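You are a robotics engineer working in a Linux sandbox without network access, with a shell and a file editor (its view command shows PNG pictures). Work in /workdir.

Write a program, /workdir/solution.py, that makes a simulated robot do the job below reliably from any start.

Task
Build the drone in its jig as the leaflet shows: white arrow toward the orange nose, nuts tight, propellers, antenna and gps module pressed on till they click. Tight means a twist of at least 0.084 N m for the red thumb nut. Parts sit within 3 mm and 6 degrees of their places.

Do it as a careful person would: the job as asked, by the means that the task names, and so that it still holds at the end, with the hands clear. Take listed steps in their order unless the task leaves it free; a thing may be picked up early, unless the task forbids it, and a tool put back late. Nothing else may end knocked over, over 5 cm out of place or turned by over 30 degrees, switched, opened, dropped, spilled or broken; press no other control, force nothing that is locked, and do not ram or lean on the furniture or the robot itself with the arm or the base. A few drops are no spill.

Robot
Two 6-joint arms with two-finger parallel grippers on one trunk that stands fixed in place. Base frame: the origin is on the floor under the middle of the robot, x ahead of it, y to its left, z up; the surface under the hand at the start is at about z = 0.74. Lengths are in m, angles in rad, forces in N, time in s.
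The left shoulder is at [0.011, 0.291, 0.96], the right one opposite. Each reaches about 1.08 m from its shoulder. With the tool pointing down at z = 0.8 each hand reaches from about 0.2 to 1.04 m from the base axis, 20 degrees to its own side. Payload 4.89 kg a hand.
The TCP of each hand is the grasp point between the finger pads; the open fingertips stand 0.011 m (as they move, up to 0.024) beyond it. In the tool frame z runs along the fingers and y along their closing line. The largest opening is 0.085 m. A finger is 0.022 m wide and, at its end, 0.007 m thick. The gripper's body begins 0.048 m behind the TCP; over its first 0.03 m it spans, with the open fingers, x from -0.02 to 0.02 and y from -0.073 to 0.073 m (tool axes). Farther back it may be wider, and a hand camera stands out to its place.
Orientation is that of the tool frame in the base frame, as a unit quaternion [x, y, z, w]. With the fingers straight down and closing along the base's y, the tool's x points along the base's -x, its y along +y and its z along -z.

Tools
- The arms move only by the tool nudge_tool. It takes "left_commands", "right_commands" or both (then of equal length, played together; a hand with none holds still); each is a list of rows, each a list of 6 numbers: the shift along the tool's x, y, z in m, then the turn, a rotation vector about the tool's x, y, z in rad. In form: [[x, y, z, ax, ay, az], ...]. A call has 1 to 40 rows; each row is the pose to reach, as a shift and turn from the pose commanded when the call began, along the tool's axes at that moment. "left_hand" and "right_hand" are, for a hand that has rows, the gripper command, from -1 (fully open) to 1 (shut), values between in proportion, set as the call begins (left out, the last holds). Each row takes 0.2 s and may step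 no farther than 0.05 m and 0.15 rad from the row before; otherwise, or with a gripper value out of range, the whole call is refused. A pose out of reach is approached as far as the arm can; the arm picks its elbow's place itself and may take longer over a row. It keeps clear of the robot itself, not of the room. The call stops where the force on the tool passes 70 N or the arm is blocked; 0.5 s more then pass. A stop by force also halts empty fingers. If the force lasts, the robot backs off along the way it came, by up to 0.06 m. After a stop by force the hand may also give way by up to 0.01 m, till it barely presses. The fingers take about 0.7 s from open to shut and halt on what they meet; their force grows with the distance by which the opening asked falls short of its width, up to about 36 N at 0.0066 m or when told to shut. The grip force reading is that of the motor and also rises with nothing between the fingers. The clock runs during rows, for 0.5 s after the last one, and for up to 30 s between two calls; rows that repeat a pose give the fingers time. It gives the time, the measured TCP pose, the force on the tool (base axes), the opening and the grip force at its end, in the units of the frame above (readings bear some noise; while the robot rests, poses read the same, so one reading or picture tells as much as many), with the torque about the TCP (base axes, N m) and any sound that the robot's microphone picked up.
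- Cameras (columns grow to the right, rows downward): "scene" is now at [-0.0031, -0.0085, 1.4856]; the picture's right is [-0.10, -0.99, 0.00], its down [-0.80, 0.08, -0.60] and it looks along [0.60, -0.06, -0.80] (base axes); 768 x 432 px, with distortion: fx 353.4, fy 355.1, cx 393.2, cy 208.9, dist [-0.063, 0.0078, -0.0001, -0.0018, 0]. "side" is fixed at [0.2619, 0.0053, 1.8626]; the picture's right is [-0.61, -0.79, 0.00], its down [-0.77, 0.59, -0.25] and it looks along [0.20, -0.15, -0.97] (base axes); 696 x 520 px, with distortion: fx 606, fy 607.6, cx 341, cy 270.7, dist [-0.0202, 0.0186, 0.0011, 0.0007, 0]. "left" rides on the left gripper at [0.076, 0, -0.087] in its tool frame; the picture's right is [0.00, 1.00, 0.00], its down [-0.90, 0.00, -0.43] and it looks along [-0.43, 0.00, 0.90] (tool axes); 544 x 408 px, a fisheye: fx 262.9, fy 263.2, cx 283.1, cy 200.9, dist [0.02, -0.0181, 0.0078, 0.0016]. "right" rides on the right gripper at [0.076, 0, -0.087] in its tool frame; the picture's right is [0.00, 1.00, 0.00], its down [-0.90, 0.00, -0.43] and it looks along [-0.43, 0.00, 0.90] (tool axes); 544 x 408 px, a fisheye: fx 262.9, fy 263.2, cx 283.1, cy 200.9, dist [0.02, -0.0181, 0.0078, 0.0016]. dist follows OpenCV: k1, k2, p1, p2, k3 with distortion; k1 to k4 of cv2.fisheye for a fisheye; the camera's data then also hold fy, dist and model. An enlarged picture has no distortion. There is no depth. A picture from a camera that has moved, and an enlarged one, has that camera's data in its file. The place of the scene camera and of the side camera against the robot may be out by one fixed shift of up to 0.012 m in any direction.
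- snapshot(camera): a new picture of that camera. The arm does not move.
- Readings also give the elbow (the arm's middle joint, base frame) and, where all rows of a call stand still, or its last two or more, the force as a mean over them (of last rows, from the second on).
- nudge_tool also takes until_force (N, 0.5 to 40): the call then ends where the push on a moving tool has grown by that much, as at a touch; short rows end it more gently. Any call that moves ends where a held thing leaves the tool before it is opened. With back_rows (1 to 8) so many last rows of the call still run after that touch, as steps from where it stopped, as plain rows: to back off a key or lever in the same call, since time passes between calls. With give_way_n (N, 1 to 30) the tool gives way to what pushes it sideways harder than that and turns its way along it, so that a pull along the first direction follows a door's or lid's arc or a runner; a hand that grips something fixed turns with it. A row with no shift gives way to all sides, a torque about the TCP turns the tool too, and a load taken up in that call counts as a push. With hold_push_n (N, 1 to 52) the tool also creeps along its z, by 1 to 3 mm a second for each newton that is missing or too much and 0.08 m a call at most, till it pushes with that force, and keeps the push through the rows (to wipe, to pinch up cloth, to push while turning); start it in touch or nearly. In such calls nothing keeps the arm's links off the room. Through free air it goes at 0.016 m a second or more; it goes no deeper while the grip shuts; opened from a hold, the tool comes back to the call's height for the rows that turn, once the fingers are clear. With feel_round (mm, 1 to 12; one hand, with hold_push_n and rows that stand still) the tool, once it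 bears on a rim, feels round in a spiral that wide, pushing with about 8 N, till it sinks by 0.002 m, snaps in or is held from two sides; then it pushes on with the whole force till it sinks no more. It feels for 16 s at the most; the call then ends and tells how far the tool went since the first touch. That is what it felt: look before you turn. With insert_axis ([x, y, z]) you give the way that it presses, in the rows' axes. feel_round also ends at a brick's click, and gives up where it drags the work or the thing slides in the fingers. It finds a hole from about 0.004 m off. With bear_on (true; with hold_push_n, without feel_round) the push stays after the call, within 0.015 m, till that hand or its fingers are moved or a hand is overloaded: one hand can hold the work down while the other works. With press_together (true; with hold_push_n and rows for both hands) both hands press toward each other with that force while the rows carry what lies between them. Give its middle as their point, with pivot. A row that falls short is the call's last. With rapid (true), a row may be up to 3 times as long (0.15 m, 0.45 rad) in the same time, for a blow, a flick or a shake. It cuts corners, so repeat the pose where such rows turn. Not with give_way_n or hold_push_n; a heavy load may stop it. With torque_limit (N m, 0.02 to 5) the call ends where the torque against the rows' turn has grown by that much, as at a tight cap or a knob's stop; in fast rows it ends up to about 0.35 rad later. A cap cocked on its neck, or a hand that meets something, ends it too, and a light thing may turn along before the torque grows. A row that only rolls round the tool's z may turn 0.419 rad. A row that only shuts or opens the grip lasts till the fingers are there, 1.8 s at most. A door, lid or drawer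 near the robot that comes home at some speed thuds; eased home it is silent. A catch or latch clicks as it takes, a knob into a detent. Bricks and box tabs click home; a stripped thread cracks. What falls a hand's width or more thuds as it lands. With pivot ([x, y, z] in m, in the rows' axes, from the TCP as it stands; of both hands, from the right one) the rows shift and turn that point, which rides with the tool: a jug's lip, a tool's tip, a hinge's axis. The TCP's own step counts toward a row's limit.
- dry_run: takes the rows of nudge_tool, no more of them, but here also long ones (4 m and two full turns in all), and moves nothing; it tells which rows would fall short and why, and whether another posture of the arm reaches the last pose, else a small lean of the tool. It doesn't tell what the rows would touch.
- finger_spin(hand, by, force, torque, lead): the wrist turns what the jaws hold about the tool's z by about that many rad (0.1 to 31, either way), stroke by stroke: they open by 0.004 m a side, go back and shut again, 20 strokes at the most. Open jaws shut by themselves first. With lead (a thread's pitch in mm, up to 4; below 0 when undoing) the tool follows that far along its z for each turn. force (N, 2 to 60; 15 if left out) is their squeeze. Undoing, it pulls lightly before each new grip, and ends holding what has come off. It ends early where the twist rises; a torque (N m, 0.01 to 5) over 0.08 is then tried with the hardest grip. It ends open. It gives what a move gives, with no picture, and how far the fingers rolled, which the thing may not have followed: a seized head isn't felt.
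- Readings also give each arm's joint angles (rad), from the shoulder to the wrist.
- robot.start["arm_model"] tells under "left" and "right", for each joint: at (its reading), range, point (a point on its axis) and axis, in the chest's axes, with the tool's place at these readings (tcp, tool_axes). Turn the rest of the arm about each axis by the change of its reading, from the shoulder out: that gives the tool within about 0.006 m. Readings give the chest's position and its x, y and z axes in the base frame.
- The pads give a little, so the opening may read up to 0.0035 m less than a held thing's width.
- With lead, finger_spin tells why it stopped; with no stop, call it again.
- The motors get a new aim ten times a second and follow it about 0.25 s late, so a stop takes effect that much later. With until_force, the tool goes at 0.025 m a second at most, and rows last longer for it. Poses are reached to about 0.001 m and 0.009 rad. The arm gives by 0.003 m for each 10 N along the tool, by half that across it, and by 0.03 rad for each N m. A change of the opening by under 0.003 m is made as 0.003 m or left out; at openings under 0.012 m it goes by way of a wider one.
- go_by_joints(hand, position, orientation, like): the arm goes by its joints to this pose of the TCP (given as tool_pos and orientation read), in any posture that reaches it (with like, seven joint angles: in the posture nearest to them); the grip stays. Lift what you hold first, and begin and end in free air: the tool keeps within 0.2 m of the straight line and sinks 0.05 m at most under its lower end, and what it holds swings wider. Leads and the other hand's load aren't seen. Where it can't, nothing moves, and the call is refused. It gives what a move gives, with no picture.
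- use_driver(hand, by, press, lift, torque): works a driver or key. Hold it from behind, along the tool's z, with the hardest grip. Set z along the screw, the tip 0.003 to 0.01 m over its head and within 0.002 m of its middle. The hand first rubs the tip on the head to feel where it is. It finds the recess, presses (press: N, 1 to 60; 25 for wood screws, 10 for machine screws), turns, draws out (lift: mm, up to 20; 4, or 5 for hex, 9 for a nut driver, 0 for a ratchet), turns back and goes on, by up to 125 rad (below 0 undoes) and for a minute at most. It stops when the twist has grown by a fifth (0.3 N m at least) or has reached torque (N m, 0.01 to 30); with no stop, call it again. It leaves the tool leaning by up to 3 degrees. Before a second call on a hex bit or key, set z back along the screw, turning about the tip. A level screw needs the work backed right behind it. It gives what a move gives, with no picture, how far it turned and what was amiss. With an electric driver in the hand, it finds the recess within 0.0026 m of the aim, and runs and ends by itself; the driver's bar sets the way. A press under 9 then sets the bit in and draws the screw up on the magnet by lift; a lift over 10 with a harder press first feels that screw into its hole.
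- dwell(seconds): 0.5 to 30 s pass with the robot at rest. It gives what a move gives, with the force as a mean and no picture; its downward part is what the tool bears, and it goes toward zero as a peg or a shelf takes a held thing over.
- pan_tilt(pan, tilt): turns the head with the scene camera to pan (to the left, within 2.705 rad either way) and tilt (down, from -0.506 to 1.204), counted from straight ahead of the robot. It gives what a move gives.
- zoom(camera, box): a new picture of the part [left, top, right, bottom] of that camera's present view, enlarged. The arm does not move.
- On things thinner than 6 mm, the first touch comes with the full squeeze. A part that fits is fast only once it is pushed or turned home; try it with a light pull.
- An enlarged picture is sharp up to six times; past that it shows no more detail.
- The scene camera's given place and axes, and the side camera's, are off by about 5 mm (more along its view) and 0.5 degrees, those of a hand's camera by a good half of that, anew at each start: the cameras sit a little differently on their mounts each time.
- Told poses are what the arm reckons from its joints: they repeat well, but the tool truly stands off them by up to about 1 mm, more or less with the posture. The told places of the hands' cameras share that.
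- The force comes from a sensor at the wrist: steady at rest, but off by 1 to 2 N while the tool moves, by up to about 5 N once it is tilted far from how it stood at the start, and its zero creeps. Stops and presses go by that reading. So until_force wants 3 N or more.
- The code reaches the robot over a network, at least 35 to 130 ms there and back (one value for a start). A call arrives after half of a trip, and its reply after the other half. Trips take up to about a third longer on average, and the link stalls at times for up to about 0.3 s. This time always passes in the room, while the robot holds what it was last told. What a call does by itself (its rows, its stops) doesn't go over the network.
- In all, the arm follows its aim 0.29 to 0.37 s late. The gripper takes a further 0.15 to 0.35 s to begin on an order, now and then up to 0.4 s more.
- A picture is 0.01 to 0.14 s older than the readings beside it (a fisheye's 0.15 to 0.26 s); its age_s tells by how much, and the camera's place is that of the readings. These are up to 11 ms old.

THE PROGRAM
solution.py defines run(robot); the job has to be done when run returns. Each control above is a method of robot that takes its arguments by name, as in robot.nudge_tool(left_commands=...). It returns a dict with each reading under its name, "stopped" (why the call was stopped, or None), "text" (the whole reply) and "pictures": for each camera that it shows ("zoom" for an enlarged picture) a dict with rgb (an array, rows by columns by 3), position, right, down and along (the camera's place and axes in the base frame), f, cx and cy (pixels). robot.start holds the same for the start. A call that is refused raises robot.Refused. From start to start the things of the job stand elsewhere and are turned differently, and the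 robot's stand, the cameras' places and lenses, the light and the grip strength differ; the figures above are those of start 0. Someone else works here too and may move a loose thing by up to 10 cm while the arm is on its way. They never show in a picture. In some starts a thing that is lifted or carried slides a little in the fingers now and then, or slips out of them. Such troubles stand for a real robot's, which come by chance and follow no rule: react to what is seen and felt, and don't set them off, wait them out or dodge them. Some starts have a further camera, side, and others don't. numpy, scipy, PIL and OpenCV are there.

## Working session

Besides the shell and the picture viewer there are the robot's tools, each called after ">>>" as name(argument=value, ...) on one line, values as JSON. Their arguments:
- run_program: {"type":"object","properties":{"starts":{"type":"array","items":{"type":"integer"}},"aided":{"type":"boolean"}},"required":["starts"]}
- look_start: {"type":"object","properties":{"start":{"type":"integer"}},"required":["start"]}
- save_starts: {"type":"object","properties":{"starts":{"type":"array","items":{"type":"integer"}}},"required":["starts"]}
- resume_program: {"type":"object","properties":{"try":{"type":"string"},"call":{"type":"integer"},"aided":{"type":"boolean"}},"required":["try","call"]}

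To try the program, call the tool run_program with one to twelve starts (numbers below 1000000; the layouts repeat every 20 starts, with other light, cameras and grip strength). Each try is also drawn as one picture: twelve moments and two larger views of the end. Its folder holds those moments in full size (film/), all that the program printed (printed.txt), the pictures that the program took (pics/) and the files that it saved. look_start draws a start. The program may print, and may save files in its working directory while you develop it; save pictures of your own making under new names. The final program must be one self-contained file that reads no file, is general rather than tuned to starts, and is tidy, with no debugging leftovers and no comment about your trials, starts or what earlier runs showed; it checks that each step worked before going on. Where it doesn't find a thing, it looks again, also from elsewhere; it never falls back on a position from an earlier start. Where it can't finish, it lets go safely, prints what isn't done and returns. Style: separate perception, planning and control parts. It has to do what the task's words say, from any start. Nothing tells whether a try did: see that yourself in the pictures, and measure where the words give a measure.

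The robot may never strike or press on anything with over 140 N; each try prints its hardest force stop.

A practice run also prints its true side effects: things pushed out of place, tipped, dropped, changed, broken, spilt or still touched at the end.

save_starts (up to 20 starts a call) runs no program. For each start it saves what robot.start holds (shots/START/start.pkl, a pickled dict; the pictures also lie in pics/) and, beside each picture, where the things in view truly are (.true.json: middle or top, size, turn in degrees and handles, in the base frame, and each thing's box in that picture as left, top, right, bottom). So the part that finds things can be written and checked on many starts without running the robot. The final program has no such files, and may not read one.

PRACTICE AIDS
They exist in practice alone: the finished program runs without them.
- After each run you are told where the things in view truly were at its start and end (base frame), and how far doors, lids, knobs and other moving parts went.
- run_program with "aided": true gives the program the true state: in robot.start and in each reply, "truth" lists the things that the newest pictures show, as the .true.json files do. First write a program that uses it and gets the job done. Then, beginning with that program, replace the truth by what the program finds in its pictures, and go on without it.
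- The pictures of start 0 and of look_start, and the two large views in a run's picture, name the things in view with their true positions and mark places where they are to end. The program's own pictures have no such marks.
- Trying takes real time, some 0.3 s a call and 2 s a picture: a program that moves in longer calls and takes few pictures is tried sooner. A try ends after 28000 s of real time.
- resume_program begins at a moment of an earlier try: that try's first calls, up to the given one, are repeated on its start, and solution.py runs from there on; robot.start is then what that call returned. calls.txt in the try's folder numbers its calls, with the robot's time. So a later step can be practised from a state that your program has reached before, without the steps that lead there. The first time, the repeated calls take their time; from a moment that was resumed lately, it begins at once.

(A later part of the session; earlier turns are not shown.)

```bash
cd /workdir && cat src/c_perception.py
```

```text
# ======================================================================================
# Perception
# ======================================================================================

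LEAST_LIKENESS, GOOD_LIKENESS = 0.25, 0.55
MAT_TINT = np.array([0.69, 0.86, 1.0], np.float32)
HUES = {        # middle and half width of the hue in degrees, least and greatest saturation
    "red": (0, 13, 0.30, 2), "orange": (24, 11, 0.50, 2), "tan": (29, 14, 0.22, 0.62),
    "yellow": (55, 14, 0.45, 2), "green": (132, 30, 0.20, 2), "teal": (177, 14, 0.30, 2),
    "blue": (226, 18, 0.43, 2), "purple": (274, 26, 0.18, 2), "pink": (331, 15, 0.25, 2),
    "mat": (205, 16, 0.15, 0.47), "wood": (36, 14, 0.14, 0.62),
}


def ramp(value, middle, width):
    return np.clip((value - middle) / width + 0.5, 0, 1)


class View:
    """One picture with its camera, and the gripper that stands in front of it."""

    def __init__(self, picture, mount, tool, opening, bias=(0, 0, 0)):
        self.rgb = np.asarray(picture["rgb"])
        self.size = np.array(self.rgb.shape[1::-1])
        self.focal = np.array([picture["f"], picture.get("fy", picture["f"])])
        self.centre = np.array([picture["cx"], picture["cy"]])
        self.fisheye = picture["dist"] if picture.get("model") == "fisheye" else None
        self.told = shift(*1000 * np.asarray(picture["position"]) + bias)
        axes = np.array([picture["right"], picture["down"], picture["along"]]).T
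        self.told[:3, :3] = Rotation.from_matrix(axes).as_matrix()
        self.mount = mount
        self.tool, self.gripper = tool, gripper_solids(opening)
        self.cache = {}

    @property
    def pose(self):
        return self.told @ self.mount

    @property
    def eye(self):
        return self.pose[:3, 3]

    def lens(self, local):
        """Pixels of points in the camera's axes."""
        if self.fisheye is None:
            return local[:, :2] / np.maximum(local[:, 2:], 1) * self.focal + self.centre
        off_axis = np.maximum(np.hypot(local[:, 0], local[:, 1]), 1e-9)
        angle = np.arctan2(off_axis, local[:, 2])
        angle = angle * np.polyval(np.r_[self.fisheye[::-1], 1], np.minimum(angle, 1.3) ** 2)
        return local[:, :2] * (angle / off_axis)[:, None] * self.focal + self.centre

    def project(self, points):
        return self.lens(apply(inverse(self.pose), np.atleast_2d(points)))

    def ray(self, pixel):
        return self.pose[:3, :3] @ np.r_[(pixel - self.centre) / self.focal, 1]

    def on_level(self, pixel, z):
        ray = self.ray(pixel)
        return self.eye + ray * (z - self.eye[2]) / ray[2]

    def depth(self, point):
        return apply(inverse(self.pose), point)[2]

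    def covers(self, pixels, margin=2):
        return ((pixels >= margin) & (pixels <= self.size - 1 - margin)).all(axis=1)

    def cached(self, key, make):
        if key not in self.cache:
            self.cache[key] = make()
        return self.cache[key]

    def lab(self):
        return self.cached("lab", lambda: cv2.GaussianBlur(
            cv2.cvtColor(self.rgb.astype(np.float32) / 255, cv2.COLOR_RGB2Lab), (0, 0), 0.9))

    def gain(self):
        """Channel gains that give the mat its true tint and a brightness of one."""
        sample = self.rgb[::6, ::6].astype(np.float32) / 255
        hue, saturation, value = cv2.split(cv2.cvtColor(sample, cv2.COLOR_RGB2HSV))
        mat = (hue > 190) & (hue < 222) & (saturation > 0.18) & (saturation < 0.5) & (value > 0.3)
        if mat.mean() < 0.04:
            return np.full(3, 1.3, np.float32)
        return MAT_TINT / np.median(sample[mat], axis=0)

    def hsv(self, step):
        small = cv2.resize(self.rgb[:self.size[1] // step * step, :self.size[0] // step * step],
                           tuple(self.size // step), interpolation=cv2.INTER_AREA)
        balanced = small.astype(np.float32) / 255 * self.cached("gain", self.gain)
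        return cv2.split(cv2.cvtColor(balanced, cv2.COLOR_RGB2HSV))

    def blind(self, step):
        """Where the gripper hides the scene, in the picture reduced by step."""
        mask = np.zeros(tuple(self.size // step)[::-1], np.uint8)
        for solid in self.gripper:
            fill_hull(mask, (self.project(apply(self.tool, solid.corners)) + 0.5) / step - 0.5, 1)
        return mask > 0

    def colour(self, name, step=1):
        """How much each pixel of the picture, reduced by step, has this colour (0 to 1)."""
        def make():
            hue, saturation, value = self.cached(("hsv", step), lambda: self.hsv(step))
            plain = 1 - ramp(saturation, 0.17, 0.10)
            if name == "grey":
                share = np.maximum(plain * (1 - ramp(value, 0.95, 0.2)), 1 - ramp(value, 0.30, 0.15))
            elif name == "silver":
                share = plain * ramp(value, 0.52, 0.2)
            elif name == "white":
                share = (1 - ramp(saturation, 0.22, 0.14)) * ramp(value, 0.72, 0.3)
            else:
                middle, width, least, most = HUES[name]
                share = ((1 - ramp(np.abs(wrap(hue - middle, 360)), width, 6)) * ramp(value, 0.16, 0.1)
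                         * ramp(saturation, least, 0.12) * (1 - ramp(saturation, most, 0.12)))
            return (share * ~self.cached(("blind", step), lambda: self.blind(step))).astype(np.float32)
        return self.cached((name, step), make)


def fill_hull(image, pixels, value):
    hull = cv2.convexHull(np.round(np.clip(pixels, -4000, 4000) * 8).astype(np.int32))
    cv2.fillConvexPoly(image, hull, value, cv2.LINE_8, 3)


def hidden(points, eye, place, solids):
    """Which points these solids, standing at place, hide from eye."""
    back = inverse(place)
    points, eye = apply(back, points), apply(back, eye)
    way = eye - points
    rise = np.where(np.abs(way[:, 2]) < 1e-6, 1e-6, way[:, 2])
    covered = np.zeros(len(points), bool)
    for solid in solids:
        middle = solid.outline.mean(axis=0)
        spokes = solid.outline - middle
        lengths = np.linalg.norm(spokes, axis=1, keepdims=True)
        a, b = (solid.bottom + 0.1 - points[:, 2]) / rise, (solid.top - 0.1 - points[:, 2]) / rise
        enter, leave = np.maximum(np.minimum(a, b), 0.002), np.minimum(np.maximum(a, b), 1)
        starts, ends = (points[:, :2] + way[:, :2] * t[:, None] for t in (enter, leave))
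        near = np.linalg.norm((starts + ends) / 2 - middle, axis=1) < (
            lengths.max() + np.linalg.norm(ends - starts, axis=1) / 2)
        test = np.flatnonzero((leave > enter) & near & ~covered)
        if len(test) and solid.top - solid.bottom > 0.3:
            covered[test] = crosses(middle + spokes * (1 - 0.25 / lengths), starts[test], ends[test])
    return covered


# Rough poses: slide a drawing of the part over the picture's colours.

def slide(view, shape, place, slack):
    """The best likeness of the part within slack of place, at the same height, and that pose."""
    middle = apply(place, shape.key_point)
    depth = view.depth(middle)
    step = max(1, int(round(view.focal[0] / depth / (1.2 if shape.key_radius > 9 else 2.0))))
    scale = view.focal[0] / depth / step
    to_camera = inverse(view.pose) @ place
    outlines = [(view.lens(apply(to_camera, solid.corners)) + 0.5) / step - 0.5 for solid in shape.solids]
    rim, margin = max(2, int(3 * scale)), int(np.ceil(slack * scale))
    corner = np.floor(np.vstack(outlines).min(axis=0)).astype(int) - rim
    size = np.ceil(np.vstack(outlines).max(axis=0)).astype(int) + rim + 1 - corner
    if depth < 40 or size.max() > 600:
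        return 0.0, place
    colours = list(dict.fromkeys(solid.colour for solid in shape.solids))
    drawing = np.zeros(size[::-1], np.uint8)
    layers = list(zip(shape.solids, outlines))
    for solid, outline in layers if inverse(to_camera)[2, 3] > 0 else layers[::-1]:
        fill_hull(drawing, outline - corner, 1 + colours.index(solid.colour))
    unknown = drawing == 1 + (colours + [None]).index(None)
    window = np.array([[1, 0, corner[0] - margin], [0, 1, corner[1] - margin]], float)
    likeness, total = 0.0, 1e-9
    for index, colour in enumerate(colours):
        own = drawing == index + 1
        if colour is None or not own.any():
            continue
        around = (cv2.dilate(own.astype(np.uint8), np.ones((2 * rim + 1,) * 2)) > 0) & ~own & ~unknown
        weight = np.sqrt(own.sum()) * (1.5 if colour == shape.key_colour else 1)
        template = own / own.sum() - 0.8 * around / max(around.sum(), 1)
        patch = cv2.warpAffine(view.colour(colour, step), window, tuple(size + 2 * margin),
                               flags=cv2.INTER_NEAREST | cv2.WARP_INVERSE_MAP)
        likeness = likeness + weight * cv2.matchTemplate(patch, template.astype(np.float32), cv2.TM_CCORR)
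        total += weight
    if np.ndim(likeness) == 0:
        return 0.0, place
    _, best, _, where = cv2.minMaxLoc(likeness)
    pixel = view.project(middle)[0] + (np.array(where) - margin) * step
    return best / total, shift(*(view.on_level(pixel, middle[2]) - middle)) @ place


def turned_about(place, point, turn):
    """The pose turned by a rotation vector (base axes) about a point of the part."""
    pivot = apply(place, point)
    return shift(*pivot) @ pose(turn=turn) @ shift(*-pivot) @ place


def polish(view, shape, likeness, place, free):
    """Climb to the best likeness by turning the part; if free, also by tipping it."""
    for angle in (0.1, 0.05, 0.025):
        turns = [place[:3, 2] * angle] if shape.symmetry else []
        turns += [place[:3, axis] * angle * 2 for axis in (0, 1) if free]
        for turn in turns:
            for sign in (1, -1):
                for _ in range(3):
                    tried = slide(view, shape, turned_about(place, shape.key_point, sign * turn), 3)
                    if tried[0] <= likeness + 0.002:
                        break
                    likeness, place = tried
    return likeness, place


def key_patches(view, shape):
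    """Middles of the patches that have the part's telling colour and size, the clearest first."""
    z = MAT_Z + shape.rest + shape.key_point[2]
    scale = view.focal[0] / view.depth(view.on_level(view.size / 2, z))
    step = max(1, int(shape.key_radius * scale / 5))
    share, radius = view.colour(shape.key_colour, step), shape.key_radius * scale / step
    peak = cv2.GaussianBlur(share, (0, 0), 0.7 * radius) - cv2.GaussianBlur(share, (0, 0), 1.8 * radius)
    tops = (peak == cv2.dilate(peak, np.ones((int(radius) * 2 + 1,) * 2))) & (peak > 0.05)
    rows, columns = np.nonzero(tops)
    return [view.on_level((np.array([c, r]) + 0.5) * step - 0.5, z)
            for r, c in sorted(zip(rows, columns), key=lambda rc: -peak[rc])]


@lru_cache(maxsize=None)
def attitudes(shape, tipped):
    """The ways in which a part may lie, upright or tipped, with its telling patch at the origin."""
    own = ALL_ROUND[:24 // shape.symmetry] if shape.symmetry else [0.0]
    if tipped:
        tilted = [pitch(tilt) @ spin(angle) for tilt in shape.tilts for angle in own[::1 if tilt > 1 else 2]]
        turns = [spin(angle) @ tilt for tilt in tilted for angle in ALL_ROUND
                 if np.ptp(apply(tilt, shape.corners)[:, 2]) < np.ptp(shape.corners[:, 2]) + 40]
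    else:
        turns = [spin(angle) @ pitch(shape.leans[len(shape.leans) // 2]) for angle in own]
    return [turn @ shift(*-np.array(shape.key_point)) for turn in turns]


def recognise(view, shape, point, tipped=False, keep=1):
    """The likeliest poses of a part, upright or tipped, whose telling patch lies at point."""
    places = [shift(*point) @ attitude for attitude in attitudes(shape, tipped)]
    tries = [slide(view, shape, place, 0.7 * shape.key_radius) for place in places
             if not tipped or apply(place, shape.corners)[:, 2].min() > TABLE_Z - 5]
    best = []
    for likeness, place in sorted(tries, key=lambda tried: -tried[0]):
        if len(best) < keep and all(angle_between(place, other) > 0.45 for _, other in best):
            best.append((likeness, place))
    return [polish(view, shape, *tried, free=tipped) for tried in best]


# Exact poses: draw the part's edges onto the edges in the pictures.

@dataclass
class Fit:
    pose: np.ndarray
    support: float      # share of the visible edge points that lie on an edge of the picture
    seen: int           # number of visible edge points


def edge_offsets(view, pixels, normals, scales, reach):
    """For each point, the offsets (mm) and strengths of the clearest edges across it."""
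    span = int(2.5 * reach * np.median(scales)) + 3
    offsets = np.arange(-span, span + 0.1, 0.5)
    along = turned(normals, np.pi / 2)[:, None]
    line = (pixels[:, None] + offsets[:, None] * normals[:, None]).astype(np.float32)
    profile = sum(cv2.remap(view.lab(), (line + side * along).astype(np.float32), None, cv2.INTER_LINEAR,
                            borderMode=cv2.BORDER_REPLICATE) for side in (-1.5, 0, 1.5)) / 3
    slope = np.linalg.norm(profile[:, 2:] - profile[:, :-2], axis=2)
    before, here, after = slope[:, :-2], slope[:, 1:-1], slope[:, 2:]
    strength = np.where((here >= before) & (here > after) & (here > 0.8), here, 0)
    exact = offsets[2:-2] + 0.25 * (before - after) / np.minimum(before - 2 * here + after, -1e-6)
    best = np.argsort(-strength, axis=1)[:, :5]
    return (np.take_along_axis(exact, best, 1) / scales[:, None],
            np.minimum(np.take_along_axis(strength, best, 1), 8) ** 2)


def edge_terms(view, shape, place, shown, reach):
    """Edges found near the part's, and how a change of its pose or the camera's mount moves these."""
    to_camera = inverse(view.pose) @ place
    points, tangents = (a[shown] for a in shape.edges(inverse(to_camera)[:3, 3]))
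    local = apply(to_camera, points)
    pixels = view.lens(local)
    along = view.lens(apply(to_camera, points + 0.1 * tangents)) - pixels
    normals = turned(along / np.maximum(np.linalg.norm(along, axis=1, keepdims=True), 1e-9), np.pi / 2)
    offsets, strengths = edge_offsets(view, pixels, normals, view.focal[0] / local[:, 2], reach)
    pull = np.c_[normals, -(normals * local[:, :2]).sum(axis=1) / local[:, 2]]
    own = pull @ to_camera[:3, :3]
    return offsets, strengths, np.c_[own, np.cross(points - shape.middle, own), -pull, -np.cross(local, pull)]


def visible_edges(view, shape, place, others):
    points, tangents = shape.edges(apply(inverse(place), view.eye))
    points = apply(place, points)
    sight = points - view.eye
    end_on = np.abs((tangents @ place[:3, :3].T * sight).sum(axis=1)) > 0.97 * np.linalg.norm(sight, axis=1)
    shown = view.covers(view.project(points)) & ~end_on
    for where, solids in [(place, shape.solids), (view.tool, view.gripper), *others]:
        shown[shown] = ~hidden(points[shown], view.eye, where, solids)
    return shown


def edge_pixels(view, shape, place, others=()):
    points = shape.edges(apply(inverse(place), view.eye))[0]
    return view.project(apply(place, points[visible_edges(view, shape, place, others)]))


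def fit_edges(views, shape, guess, spread, reach=1.2, others=(), mount_spread=None):
    """The pose near guess at which the part's edges lie on those of the pictures.

    spread tells how far off guess may be (sideways, upward, in tilt, in heading); others are
    the poses and solids of things that may hide it.  With mount_spread, the mount of the views'
    camera is corrected as well.
    """
    doubt = np.r_[np.array(spread)[[0, 0, 1, 2, 2, 3]], np.repeat(mount_spread or (1e-6, 1e-8), 3)]
    firmness, moved, place = np.diag(doubt ** -2.0), np.zeros(12), guess
    stages = [r for r in (3.0, 2.0, 1.2, 0.8, 0.5, 0.35, 0.22, 0.15) if r <= reach]
    for stage, width in enumerate(stages):
        if stage in (0, len(stages) - 3):
            shown = [visible_edges(view, shape, place, others) for view in views]
        terms = [edge_terms(v, shape, place, s, width) for v, s in zip(views, shown) if s.any()]
        if not terms:
            return Fit(guess, 0.0, 0)
        offsets, strengths, slopes = (np.vstack(column) for column in zip(*terms))
        change = np.zeros(12)
        for _ in range(6):
            belief = strengths * np.exp(-0.5 * ((offsets - (slopes @ change)[:, None]) / width) ** 2)
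            belief /= belief.sum(axis=1, keepdims=True) + 3
            noise = max(0.3, width) ** 2
            change = np.linalg.solve((slopes.T * belief.sum(axis=1)) @ slopes / noise + firmness,
                                     slopes.T @ (belief * offsets).sum(axis=1) / noise - firmness @ moved)
        moved += change
        place = place @ shift(*shape.middle) @ twist(change[:6]) @ shift(*-shape.middle)
        for view in views if mount_spread else []:
            view.mount = view.mount @ twist(change[6:])
    on_edge = (np.abs(offsets - (slopes @ change)[:, None]) < 0.22) & (strengths > 1.5)
    return Fit(place, float(on_edge.any(axis=1).mean()), len(offsets))


def meeting_point(views, points):
    """Where the lines of sight through these points, one for each view, come closest."""
    rays = [point - view.eye for point, view in zip(points, views)]
    across = [np.eye(3) * 1.001 - np.outer(ray, ray) / (ray @ ray) for ray in rays]
    return np.linalg.solve(sum(across), sum(a @ point for a, point in zip(across, points)))


def sighted(views, shape, guess, slack):
    """The rough pose of a part within slack of guess; with two views, at the height where both see it."""
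    likeness, rough = polish(views[-1], shape, *slide(views[-1], shape, guess, slack), free=False)
    keys = [apply(slide(view, shape, rough, slack)[1], shape.key_point) for view in views]
    return likeness, shift(*meeting_point(views, keys) - apply(rough, shape.key_point)) @ rough


def best_fit(fits):
    return max(fits, key=lambda fit: fit.support, default=Fit(np.eye(4), 0.0, 0))


def locate(views, shape, guess, slack, others=()):
    """The exact pose of a loose part within slack of guess: lying as usual if that fits, else like guess."""
    likeness, rough = sighted(views, shape, guess, slack)
    if likeness < LEAST_LIKENESS:
        return Fit(guess, 0.0, 0)
    pivot = np.array(shape.key_point)
    level = shift(*apply(rough, pivot)) @ spin(heading(rough))
    usual = best_fit(fit_edges(views, shape, level @ pitch(angle) @ shift(*-pivot),
                               (2, 3, 0.01 if shape.stubby else 0.1, 0.05), 2.0, others) for angle in shape.leans)
    if usual.support > 0.78:
        return usual
    tipped = best_fit(fit_edges(views, shape, start, (2, 3, 0.1, 0.05), 2.0, others) for start in (guess, rough))
    return tipped if tipped.support > usual.support + 0.06 else usual


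def search(views, shape, near, known, others):
    """The exact pose of a part that lies in any way, and at any height, somewhere near a point in two views."""
    points = []
    for pair in itertools.product(*(new_patches(view, shape, known)[:6] for view in views)):
        point = meeting_point(views, pair)
        miss = np.linalg.norm(views[0].on_level(views[0].project(pair[0])[0], point[2]) - point)
        if miss < 0.4 * shape.key_radius and TABLE_Z - 5 < point[2] < MAT_Z + 100:
            points.append(point)
    sightings = [sighting for point in sorted(points, key=lambda point: apart(point, near))[:3]
                 for tipped in (False, True) for sighting in recognise(views[-1], shape, point, tipped, keep=3)]
    sightings.sort(key=lambda sighting: -sighting[0])
    return best_fit(locate(views, shape, place, 6, others) for _, place in sightings[:5])


def locate_held(view, shape, guess):
    """The pose of a part in the fingers: as it was gripped if that fits, else slid between the pads."""
    turning = 0.02 if shape.symmetry in (1, 4) else 1e-4
    firm = fit_edges([view], shape, guess, (1, 0.3, 0.004 if shape.stubby else 0.04, turning), 2.0)
    if firm.support > 0.7:
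        return firm
    pads = view.tool @ shift(z=18)
    slips = [pads @ shift(x, 0, z) @ pitch(angle) @ inverse(pads) @ guess
             for x in (-5, -2.5, 0, 2.5, 5) for z in (0, 3, 6) for angle in (-0.3, -0.15, 0, 0.15, 0.3)]
    slips = sorted(slips, key=lambda slip: -slide(view, shape, slip, 0)[0])[:8]
    slid = best_fit(fit_edges([view], shape, slip, (1.5, 1.5, 0.08, turning), 2.0) for slip in [guess, *slips])
    return slid if slid.support > firm.support + 0.08 else firm


def calibrate(views, guess):
    """The base plate's pose and the camera's mount, from pictures taken all around the plate."""
    seen = []
    for view in views:
        _, rough = polish(view, FRAME, *slide(view, FRAME, guess, 12), free=False)
        seen.append(fit_edges([view], FRAME, rough, (3, 3, 0.03, 0.05)).pose)

    def misfit(x):
        back = inverse(seen[0] @ twist(x[:6]))
        gaps = [untwist(back @ view.told @ twist(x[6:]) @ inverse(view.pose) @ place)
                for view, place in zip(views, seen)]
        return np.r_[(np.array(gaps) * [1, 1, 0.5, 100, 100, 200]).ravel(), x[6:] * np.repeat([0.03, 15], 3)]

    x = least_squares(misfit, np.zeros(12)).x
    for view in views:
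        view.mount = twist(x[6:])
    return fit_edges(views, FRAME, seen[0] @ twist(x[:6]), (3, 3, 0.002, 0.05), 0.5, mount_spread=(3, 0.006))


# The bench: the mat, the parts on and around it, and whatever else stands there.

@dataclass(eq=False)
class Item:
    shape: Shape
    pose: np.ndarray
    mounted: bool = False
    moves: int = 0      # how often it has been put aside

    @property
    def key(self):
        return apply(self.pose, self.shape.key_point)


def joined(carrier, items):
    """A shape, in the carrier's axes, that has the edges of these items too."""
    shape = copy(carrier.shape)
    for item in items:
        place, rods = inverse(carrier.pose) @ item.pose, item.shape.rods
        shape.edge(apply(place, item.shape.points), item.shape.tangents @ place[:3, :3].T)
        shape.rods = np.vstack([shape.rods, np.c_[apply(place, rods[:, :3]), rods[:, 3:6] @ place[:3, :3].T, rods[:, 6]]])
    return shape


def grid(low, high, cell):
    """Middles of the cells of a map, indexed by x and y."""
    return np.stack(np.meshgrid(*(np.arange(a, b, cell) for a, b in zip(low, high)), indexing="ij"), axis=-1)


def sample(image, pixels):
    columns, rows = np.clip(np.round(pixels), 0, np.array(image.shape[::-1]) - 1).astype(int).T
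    return image[rows, columns]


def find_mat(views, otherwise):
    """The four corners of the blue mat, if the views show it."""
    cells = grid((150, -1000), (1300, 1000), 4.0)
    points, blue = at_height(cells.reshape(-1, 2), MAT_Z), np.zeros(cells.shape[:2], bool)
    for view in views:
        pixels = view.project(points)
        blue |= (view.covers(pixels) & (sample(view.colour("mat"), pixels) > 0.5)).reshape(blue.shape)
    blue = cv2.morphologyEx(blue.astype(np.uint8), cv2.MORPH_OPEN, np.ones((5, 5)))
    count, labels, stats, _ = cv2.connectedComponentsWithStats(cv2.morphologyEx(blue, cv2.MORPH_CLOSE, np.ones((9, 9))))
    if count < 2 or stats[1:, cv2.CC_STAT_AREA].max() < 3000:
        return otherwise
    largest = labels == 1 + stats[1:, cv2.CC_STAT_AREA].argmax()
    return cv2.boxPoints(cv2.minAreaRect(cells[largest].astype(np.float32))).astype(float)


def is_new(view, shape, point, known):
    """Whether a patch of the part's telling colour, seen at point, belongs to none of the known items."""
    pixel = view.project(point)[0]
    return all(apart(view.on_level(pixel, item.key[2]), item.key) > 0.8 * max(shape.key_radius, item.shape.key_radius) + 2
               for item in known if shape.key_colour in (solid.colour for solid in item.shape.solids))


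def new_patches(view, shape, known):
    return [point for point in key_patches(view, shape) if is_new(view, shape, point, known)]


def find_items(views, shape, count, known, doubt):
    """The count likeliest parts of this shape besides the known items; doubt(point) counts against a sighting."""
    def likeliest(sightings):
        found = []
        for likeness, place, view in sorted(sightings, key=lambda sighting: -sighting[0]):
            item = Item(shape, place)
            if likeness > LEAST_LIKENESS and is_new(view, shape, item.key, known + [other for _, other in found]):
                found.append((likeness, item))
        return found[:count]

    def sight(patches, tipped):
        return [(likeness - doubt(shape, point), place, view) for view, point in patches
                for likeness, place in recognise(view, shape, point, tipped)]

    patches = [(view, point) for view in views
               for point in [p for p in new_patches(view, shape, known) if doubt(shape, p) < 1][:count + 12]]
    upright = sight(patches, tipped=False)
    clear = [item for likeness, item in likeliest(upright) if likeness > GOOD_LIKENESS]
    if len(clear) == count:
        return clear
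    unclear = [patches[k] for k in np.argsort([-sighting[0] for sighting in upright])
               if is_new(patches[k][0], shape, patches[k][1], clear)]
    tipped = [(likeness - 0.1, *rest) for likeness, *rest in sight(unclear[:8], tipped=True)]
    return [item for _, item in likeliest(upright + tipped)]


class Bench:
    """What is where: the items, and a map of the heights around them."""

    CELL = 2.0

    def __init__(self, mat):
        self.mat, self.items = mat, []
        self.misses, self.failed_grips = [], []     # sightings that a close look didn't confirm; tool poses
        self.low = mat.min(axis=0) - 240
        self.cells = grid(self.low, mat.max(axis=0) + 240, self.CELL)
        on_mat = inside(mat, self.cells.reshape(-1, 2)).reshape(self.cells.shape[:2]).astype(np.uint8)
        self.inland = self.CELL * cv2.distanceTransform(on_mat, cv2.DIST_L2, 3)     # distance to the mat's edge
        self.floor = np.where(on_mat, MAT_Z, TABLE_Z).astype(np.float32)
        self.clutter = on_mat == 0

    def doubt(self, shape, point):
        """How much it tells against a sighting that it lies far off the mat, or where a close look found nothing."""
        outside = -cv2.pointPolygonTest(self.mat.astype(np.float32), tuple(map(float, point[:2])), True)
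        misses = sum(miss.shape is shape and apart(miss.key, point) < 15 for miss in self.misses)
        return 0.2 * misses + np.interp(outside, [60, 150, 160], [0, 0.15, 1])

    def loose(self, shape=None):
        return [item for item in self.items if not item.mounted and shape in (None, item.shape)]

    def covers(self, besides, near):
        """Poses and solids of the other items near a pose: they may hide a part there."""
        return [(item.pose, item.shape.solids) for item in self.items
                if item is not besides and apart(item.pose, near) < 150]

    def take_stock(self, views, known=()):
        """Find anew all parts that are still needed, besides the known ones."""
        self.items = [item for item in self.items if item.mounted] + list(known)
        for shape in PARTS:
            needed = shape.count - sum(item.shape is shape for item in self.items)
            if needed > 0:
                self.items += find_items(views, shape, needed, self.items, self.doubt)
        self.note_clutter(views)

    def note_clutter(self, views):
        """Mark where the nearest picture shows neither bare mat or table nor one of the items."""
        points = np.dstack([self.cells, self.floor]).reshape(-1, 3)
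        nearest = np.full(len(points), np.inf)
        for view in views:
            drawn = np.zeros_like(view.blind(2), np.uint8)
            for item in self.items:
                for solid in item.shape.solids:
                    fill_hull(drawn, view.project(apply(item.pose, solid.corners)) / 2, 1)
            pixels, distance = view.project(points), np.linalg.norm(points - view.eye, axis=1)
            shown = np.flatnonzero(view.covers(pixels) & ~sample(view.blind(2), pixels / 2) & (distance < nearest))
            explained, mat, wood = (sample(image, pixels[shown] / 2) > 0.3 for image in (
                cv2.dilate(drawn, np.ones((5, 5))), view.colour("mat", 2), view.colour("wood", 2)))
            self.clutter.flat[shown] = ~(explained | mat | wood & (self.inland.flat[shown] < 10))
            nearest[shown] = distance[shown]

    def heights(self, besides=()):
        """The height map without some items; clutter is taken to be the taller the wider it is."""
        clutter = cv2.morphologyEx(self.clutter.astype(np.uint8), cv2.MORPH_OPEN, np.ones((2, 2)))
        width = cv2.distanceTransform(cv2.morphologyEx(clutter, cv2.MORPH_CLOSE, np.ones((7, 7))), cv2.DIST_L2, 3)
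        tallest = np.where(self.cells[..., 0] < self.mat[:, 0].min(), 0, 200)    # in front lies the room's floor
        heights = self.floor + np.minimum(2.5 * self.CELL * width + 3 * (width > 0), tallest)
        layers = [apply(item.pose, solid.corners) for item in self.items if item not in besides
                  for solid in item.shape.solids]
        drawn = np.zeros_like(self.floor)
        for corners in sorted(layers, key=lambda corners: corners[:, 2].max()):
            fill_hull(drawn, self.index(corners), corners[:, 2].max())
        return np.maximum(heights, drawn).astype(np.float32)

    def index(self, points):
        return (points[:, 1::-1] - self.low[::-1]) / self.CELL

    def clearance(self, heights, points):
        """How far each point stands above the height map."""
        return points[:, 2] - sample(heights, self.index(points))
```

```bash
cd /workdir && cat src/d_planning.py src/e_control.py
```

```text
# ======================================================================================
# Planning
# ======================================================================================

FINGER_GAP = 5.0        # between each pad and a part before the fingers shut
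MOST_ROLL = 2.85        # of the wrist, either way
DETOUR = 12.0           # the cost of putting a part aside to take it anew


class ArmModel:
    """The links of one arm, to tell how a tool pose stretches it and rolls its wrist."""

    def __init__(self, start, name):
        model = start["arm_model"][name]
        chest = shift(*1000 * np.array(start["chest position"]))
        chest[:3, :3] = np.array(start["chest axes"]).T
        points = apply(chest, 1000 * np.array([*model["point"], model["tcp"]]))
        axes = np.array(model["axis"]) @ chest[:3, :3].T
        self.shoulder = points[0]
        self.length = np.linalg.norm(np.cross(np.diff(points[[1, 3, 4]], axis=0), axes[1]), axis=1).sum()
        self.sideways = (points[5] - points[0]) @ axes[1]
        self.wrist = abs((points[7] - points[4]) @ axes[5])
        self.hand = abs((points[7] - points[5]) @ axes[6])

    def bend(self, tool):
        """At a tool pose: the length that the arm has to spare, its wrist's roll and the wrist's height."""
        zx, zy, zz = tool[:3, 2]
        x, y, z = tool[:3, 3] - self.hand * tool[:3, 2] - self.shoulder
        swing = np.arctan2(y, x) - np.arcsin(self.sideways / max(np.hypot(x, y), abs(self.sideways)))
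        c, s = np.cos(swing), np.sin(swing)
        outward = np.array([-zz * c, -zz * s, zx * c + zy * s])
        outward /= np.linalg.norm(outward)
        wrist = np.array([x + self.sideways * s, y - self.sideways * c, z]) - self.wrist * outward
        roll = np.arctan2(outward @ tool[:3, 1], -outward @ tool[:3, 0])
        return self.length - np.linalg.norm(wrist), roll, wrist[2] + self.shoulder[2]

    def strain(self, tool):
        """A cost for working at a tool pose and a little above it; infinite if the arm can't."""
        spare, roll, height = self.bend(tool)
        if spare < 16 or abs(roll) > MOST_ROLL or height < MAT_Z + 125 or lean(tool) > 1.15:
            return np.inf
        return 60 / spare + 0.4 * abs(roll) + 4 * lean(tool) ** 2

    def within_reach(self, tool, pivot):
        """A tool pose, swung about pivot toward the shoulder as far as it takes to reach it."""
        axis = np.cross(pivot - self.shoulder, (0, 0, 1)) / apart(pivot, self.shoulder)
        for angle in np.arange(0, 0.75, 0.05):
            swung = shift(*pivot) @ pose(turn=angle * axis) @ shift(*-pivot) @ tool
            if self.bend(swung)[0] > 16:
                break
        return swung

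    def turn_between(self, start, end):
        """The turn about the vertical from start to end that keeps the wrist within its range."""
        needed = self.bend(start)[1] - self.bend(end)[1]
        return needed + wrap(heading(end) - heading(start) - needed)


def viewpoint(point, side, offset=(35, 0, 110)):
    """The tool pose, fingers down, in whose axes point lies at offset."""
    return tool_down(point, side) @ shift(*-np.array(offset, float))


def between(start, end, share, turn):
    """A pose on the way from start to end that turns by turn about the vertical."""
    rest = Rotation.from_matrix((spin(turn) @ start)[:3, :3].T @ end[:3, :3]).as_rotvec()
    result = spin(share * turn) @ start @ pose(turn=share * rest)
    result[:3, 3] = start[:3, 3] + share * (end[:3, 3] - start[:3, 3])
    return result


def face_points(solid, z, spacing=4.0):
    """Points around and in the middle of a solid's face at height z."""
    points = [solid.outline.mean(axis=0)]
    for a, b in zip(solid.outline, np.roll(solid.outline, -1, axis=0)):
        points += list(np.linspace(a, b, int(np.linalg.norm(b - a) / spacing) + 1, endpoint=False))
    return at_height(points, z)


@lru_cache(maxsize=None)
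def gripper_points(opening):
    camera, wrist = Solid(rectangle(22, 95, -22, 22), -110, -72, None), Solid(circle(0, 0, 42), -290, -118, None)
    return np.vstack([face_points(solid, solid.top) for solid in [*gripper_solids(opening), camera, wrist]])


@lru_cache(maxsize=None)
def part_points(shape):
    return np.vstack([face_points(solid, z) for solid in shape.solids for z in (solid.bottom, solid.top)])


def crowding(bench, heights, tool, opening):
    """A cost for how deep the gripper reaches into the height map."""
    depth = np.clip(1.0 - bench.clearance(heights, apply(tool, gripper_points(round(opening)))), 0, 8)
    return depth.max() + 0.2 * depth.sum()


def route(bench, heights, start, end, turn, points):
    """Poses from start to end, or to above it, that keep these points of the tool clear of the height map."""
    count = int(max(apart(start, end) / 15, abs(turn) / 0.15, angle_between(start, end) / 0.1)) + 2
    poses = [between(start, end, share, turn) for share in np.linspace(0, 1, count)]
    widened = cv2.dilate(heights, np.ones((9, 9)))
    needed = np.array([p[2, 3] + max(0, 7 - bench.clearance(widened, apply(p, points)).min()) for p in poses])
    level = np.minimum(np.maximum.accumulate(needed), np.maximum.accumulate(needed[::-1])[::-1])
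    level = np.maximum(level, np.maximum(np.r_[level[1:], level[-1]], np.r_[level[0], level[:-1]]))
    return [shift(z=z - p[2, 3]) @ p for p, z in zip(poses, level)]


@lru_cache(maxsize=None)
def seat_turns(shape):
    """The turns about its axis with which a part fits its seat."""
    count = 12 if shape.symmetry in (0, 3) else shape.symmetry
    return [spin(2 * np.pi * k / count) for k in range(count)]


def seat_of(place):
    return place.carrier.item.pose @ place.seat


@dataclass
class Plan:
    hand: "Hand"
    item: Item
    grip: Grip
    lift: float
    cost: float
    place: Place = None         # None if the item is only to be put aside
    turn: np.ndarray = None     # of the part about its axis, in its seat

    @property
    def grasp(self):
        """The tool's pose when it takes the item."""
        return shift(z=self.lift) @ self.item.pose @ self.grip.tool

    @property
    def held(self):
        """The part's pose in the tool's axes."""
        return inverse(self.grasp) @ self.item.pose

    @property
    def seat(self):
        return seat_of(self.place) @ self.turn


def on_its_way_in(item, place):
    """The seat, turned like the item, if the item is on its bolts, shaft or socket already."""
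    offset = inverse(seat_of(place)) @ item.pose
    period = 2 * np.pi / item.shape.symmetry if item.shape.symmetry in (1, 4) else 1e-9
    twisted = wrap(heading(offset), period)
    if apart(offset, (0, 0)) < 2.5 and offset[2, 3] < place.depth - 2 and offset[2, 2] > 0.98 and abs(twisted) < 0.12:
        return seat_of(place) @ spin(heading(offset) - twisted)
    return None


def ways_to_take(bench, heights, hands, item):
    """Plans, as yet without a place, for all the grips that a hand reaches; the best first."""
    plans = []
    for grip in item.shape.grips:
        for lift in np.linspace(0, grip.lift, 3):
            tool = shift(z=lift) @ item.pose @ grip.tool
            strains = [hand.arm.strain(tool) for hand in hands]
            if min(strains) == np.inf or abs(tool[2, 1]) > 0.7:
                continue
            tips = tool @ shift(z=tip_length(grip.width))
            failures = sum(apart(tips, other) < 7 and abs(tips[:3, 1] @ other[:3, 1]) > 0.9 for other in bench.failed_grips)
            cost = grip.cost + lift / 2 + 10 * failures + crowding(bench, heights, tool, grip.width + 2 * FINGER_GAP)
            plans += [Plan(hand, item, grip, lift, cost + strain + apart(hand.pose, tool) / 250)
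                      for hand, strain in zip(hands, strains) if strain < np.inf]
    return sorted(plans, key=lambda plan: plan.cost)


def plan_move(bench, hands, item, place):
    """The best way to bring an item to a place, or else aside; None if no hand reaches it."""
    heights = bench.heights([item])
    takes = ways_to_take(bench, heights, hands, item)
    if not takes:
        return None
    best = replace(takes[0], cost=takes[0].cost + DETOUR + 100 * (item.moves + (item.shape is ANTENNA)))
    for take in takes if place else []:
        if take.cost < best.cost and abs(take.grip.lean) <= item.shape.mounting_lean:
            tool = inverse(take.held)
            for turn in seat_turns(item.shape):
                put = seat_of(place) @ turn @ tool
                cost = take.cost + take.hand.arm.strain(put)
                for opening in (take.grip.width, take.grip.width + 8):
                    cost += crowding(bench, heights, put, opening) / 2 if cost < best.cost else 0
                if cost < best.cost:
                    best = replace(take, cost=cost, place=place, turn=turn)
    return best


def choose(bench, hands, items, places):
    """The best plan for any of the items: for one that is half in already, else for the farthest free place."""
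    plans = []
    for item in items:
        begun = [place for place in places if on_its_way_in(item, place) is not None]
        crowds = {place: len(set(in_the_way(bench, place)) - {item}) for place in begun or places}
        place = min(crowds, key=lambda place: (crowds[place], -seat_of(place)[0, 3]), default=None)
        if plan := plan_move(bench, hands, item, place):
            plans.append(replace(plan, cost=plan.cost + 20 * crowds.get(place, 0) - 1000 * len(begun)))
    return min(plans, key=lambda plan: plan.cost, default=None)


def in_the_way(bench, place, margin=14):
    """The loose items that lie under or close to the part of a place."""
    if place.fastening != "rest":
        return []
    outline = apply(seat_of(place), part_points(place.shape))[:, :2]
    return [item for item in bench.loose() if apart(item.pose, seat_of(place)) < 200 and item.shape is not ANTENNA
            and cdist(outline, apply(item.pose, part_points(item.shape))[:, :2]).min() < margin]


def look_back(setbacks):
    """How far back from the mat's middle to survey it; after setbacks, from other places."""
    return (0, 0, 70, -60)[setbacks % 4]


def free_spot(bench, hands, hand, jig):
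    """A pose on the mat, clear of the drone and handy for both arms, for what a hand holds."""
    item, heights = hand.item, bench.heights([hand.item])
    shape, cells = item.shape, bench.cells[::6, ::6].reshape(-1, 2)
    resting = pitch(shape.leans[len(shape.leans) // 2]) @ shift(*-shape.middle)
    corners = apply(resting, shape.corners)
    radius = np.linalg.norm(corners[:, :2], axis=1).max()
    bare = (heights == MAT_Z) & (bench.inland > 15)
    room = bench.CELL * cv2.distanceTransform(bare.astype(np.uint8), cv2.DIST_L2, 3)[::6, ::6].ravel() - radius
    costs = (cdist(cells, [other.arm.shoulder[:2] for other in hands]).max(axis=1)
             + 0.5 * np.linalg.norm(cells - item.key[:2], axis=1) + 20 * np.maximum(22 - room, 0)
             + 20 * np.maximum(135 + radius - np.linalg.norm(cells - jig[:2, 3], axis=1), 0))
    options = []
    for k, angle in itertools.product(np.argsort(costs)[:60], ALL_ROUND[::2]):
        spot = shift(*cells[k], MAT_Z - corners[:, 2].min()) @ spin(angle) @ resting
        tool = spot @ inverse(hand.held)
        options.append((costs[k] / 20 + hand.arm.strain(tool) + crowding(bench, heights, shift(z=6) @ tool, hand.opening + 8),
                        spot))
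    return min(options, key=lambda option: option[0])[1]


# ======================================================================================
# Control
# ======================================================================================

class Mishap(Exception):
    """A step didn't work out; it may be tried again."""


class Rig:
    """The robot and its newest readings."""

    def __init__(self, robot):
        self.robot, self.readings = robot, dict(robot.start)
        self.hands = [Hand(self, "left"), Hand(self, "right")]

    def call(self, name, **arguments):
        try:
            reply = getattr(self.robot, name)(**arguments)
        except self.robot.Refused as refusal:
            raise Mishap(f"{name} was refused: {refusal}") from refusal
        self.readings.update(reply)
        return reply


class Hand:
    """One arm with its gripper and camera."""

    def __init__(self, rig, name):
        self.rig, self.name = rig, name
        self.arm = ArmModel(rig.robot.start, name)
        self.side = np.sign(self.arm.shoulder[1])
        self.mount = np.eye(4)      # where the camera truly sits against its told place
        self.bias = np.zeros(3)     # where the tool truly stands against its told place
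        self.lens = View(rig.robot.start["pictures"][name], self.mount, self.pose, self.opening)
        self.item, self.held = None, None       # what the fingers hold, and its pose in the tool's axes
        self.parked = False

    def reading(self, key):
        return self.rig.readings[f"{self.name}_{key}"]

    @property
    def pose(self):
        matrix = shift(*1000 * np.array(self.reading("tool_pos")) + self.bias)
        matrix[:3, :3] = Rotation.from_quat(self.reading("orientation")).as_matrix()
        return matrix

    @property
    def opening(self):
        return 1000 * self.reading("grip_width")

    def facing(self, tool):
        """The direction of the camera's side at a tool pose, if the wrist can keep it with the fingers down."""
        roll = self.arm.bend(tool_down(tool[:3, 3], heading(tool)))[1]
        return heading(tool) + roll - np.clip(roll, -2.6, 2.6)

    def sight(self):
        """The camera's whole view from where the hand stands, without a picture."""
        view = copy(self.lens)
        view.told, view.mount = self.pose @ inverse(view.tool) @ view.told, self.mount
        view.tool, view.gripper = self.pose, gripper_solids(self.opening)
        return view

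    def look(self, things, margin):
        """An enlarged picture of what can be seen of these items, with a margin (mm) around them."""
        view = self.sight()
        pixels = np.vstack([view.project(apply(things[0].pose, things[0].shape.middle)),
                            *(edge_pixels(view, thing.shape, thing.pose) for thing in things)])
        low, high = pixels.min(axis=0), pixels.max(axis=0)
        scale = view.focal[0] / np.linalg.norm(things[0].key - view.eye)
        half = np.clip((high - low).max() / 2 + margin * scale, 45, 125)
        middle = np.clip((low + high) / 2, half, view.size - half)
        return self.zoom([*middle - half, *middle + half])

    def zoom(self, box):
        reply = self.rig.call("zoom", camera=self.name, box=[float(edge) for edge in box])
        return View(reply["pictures"]["zoom"], self.mount, self.pose, self.opening, self.bias)

    def nudge(self, rows, opening, **options):
        self.parked = False
        if opening is not None:
            options[f"{self.name}_hand"] = float(np.clip(1 - 2 * opening / MAX_OPENING, -1, 1))
        return self.rig.call("nudge_tool", **{f"{self.name}_commands": rows}, **options)

    def play(self, poses, opening=None, **options):
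        """One call that takes the tool through these poses."""
        rows = np.array([untwist(inverse(self.pose) @ p) for p in poses]) * [1e-3, 1e-3, 1e-3, 1, 1, 1]
        return self.nudge(rows.tolist(), opening, **options)

    def follow(self, corners, opening=None, within=6.0):
        """Go through free air along a line of poses, gently with a load, and come to rest at the last."""
        poses = paced([self.pose, *corners], *((25, 0.2) if self.item else (70, 0.3)))
        poses += poses[-1:] * 2
        while poses:
            count = next((k for k, row in enumerate(poses[:40]) if angle_between(self.pose, row) > 2.7), 40)
            reply = self.play(poses[:count], opening, rapid=True)
            if reply["stopped"]:
                raise Mishap(f"the {self.name} hand was stopped: {reply['stopped']}")
            poses = poses[count:]
        if np.linalg.norm((self.pose - corners[-1])[:3, 3]) > within:
            raise Mishap(f"the {self.name} hand fell short")

    def way_over(self, bench, target, opening):
        points = gripper_points(round(max(self.opening, opening or 0)))
        if self.item:
            points = np.vstack([points, apply(self.held, part_points(self.item.shape))])
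        turn = self.arm.turn_between(self.pose, target)
        return route(bench, bench.heights([self.item]), self.pose, target, turn, points)

    def travel(self, bench, target, opening=None):
        """Go to a pose, over whatever stands between."""
        self.follow([*self.way_over(bench, target, opening), target], opening)

    def hover(self, bench, target, sight, opening=None):
        """Go as near to a pose as reach and room allow, still facing the point sight."""
        self.follow(self.way_over(bench, self.arm.within_reach(target, sight), opening), opening, within=np.inf)

    def advance(self, way, limit, pace=3.0):
        """Move straight by the vector way, pace mm a row, unless the push grows by limit first; end at ease."""
        count = min(int(np.linalg.norm(way) / pace) + 1, 40)
        poses = [shift(*way * share) @ self.pose for share in np.arange(1, count + 1) / count]
        reply = self.play(poses, until_force=limit)
        if self.item and self.opening < 3:
            raise Mishap(f"the {self.item.shape.name} has slipped out")
        lag = (poses[-1] - self.pose)[:3, 3]
        if not reply["stopped"] and np.linalg.norm(lag) > 1.5:
            self.play([shift(*-lag) @ self.pose])
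        return reply

    def gap(self, seat):
        """How far the held part stands over its seat."""
        return (inverse(seat) @ self.pose @ self.held)[2, 3]

    def feel_round(self, way):
        """Press the held part along way and circle till it slips into its hole."""
        axis = self.pose[:3, :3].T @ way
        self.play([self.pose] * 2, hold_push_n=8, feel_round=2.5, insert_axis=axis.tolist())

    @property
    def roll_room(self):
        """How far the wrist may still roll about the tool's z, forward and back."""
        return np.array([MOST_ROLL, -MOST_ROLL]) - self.arm.bend(self.pose)[1]

    def roll(self, angle, lead=0.0, opening=None, **options):
        """Set the fingers, then turn about the tool's z, going along it by lead for each full turn."""
        angles = [0.0] * (4 if opening else 0) + np.linspace(0, angle, int(abs(angle) / 0.41) + 2)[1:].tolist()
        return self.nudge([[0, 0, 1e-3 * lead * a / (2 * np.pi), 0, 0, a] for a in angles], opening, **options)

    def spin(self, angle, torque, lead):
        """Turn a nut stroke by stroke; tells how far the fingers rolled and whether the torque was reached."""
        reply = self.rig.call("finger_spin", hand=self.name, by=angle, force=20, torque=torque, lead=lead)
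        return abs(reply["fingers rolled"]), "torque asked for" in (reply["stopped"] or "")

    def set_fingers(self, opening):
        return self.play([self.pose], opening)

    def let_go(self, distance):
        """Open the fingers a little and draw back."""
        if self.reading("grasp_force") > 2:
            self.set_fingers(min(self.opening + 8, MAX_OPENING))
        self.item = None
        self.follow([self.pose @ shift(z=-distance)], within=np.inf)


def paced(corners, longest, widest):
    """Rows along a line of poses, no longer and no wider than given, that stop at its sharp corners."""
    moves = np.array([untwist(inverse(a) @ b) for a, b in zip(corners, corners[1:])])
    steps = np.diff([corner[:3, 3] for corner in corners], axis=0)
    times = np.maximum(np.linalg.norm(steps, axis=1) / longest, np.linalg.norm(moves[:, 3:], axis=1) / widest)
    upright = [np.hypot(*step[:2]) < 0.2 * abs(step[2]) for step in steps]
    rows = []
    for _, leg in itertools.groupby(np.flatnonzero(times > 1e-3), key=lambda k: upright[k]):
        leg = list(leg)
        ends = np.cumsum(times[leg])
        for moment in np.linspace(0, ends[-1], int(np.ceil(ends[-1])) + 1)[1:]:
            n = min(np.searchsorted(ends, moment), len(leg) - 1)
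            k, share = leg[n], 1 - (ends[n] - moment) / times[leg[n]]
            rows.append(corners[k] @ twist(share * moves[k]))
        rows.append(rows[-1])
    return rows[:-1] or corners[-1:]
```

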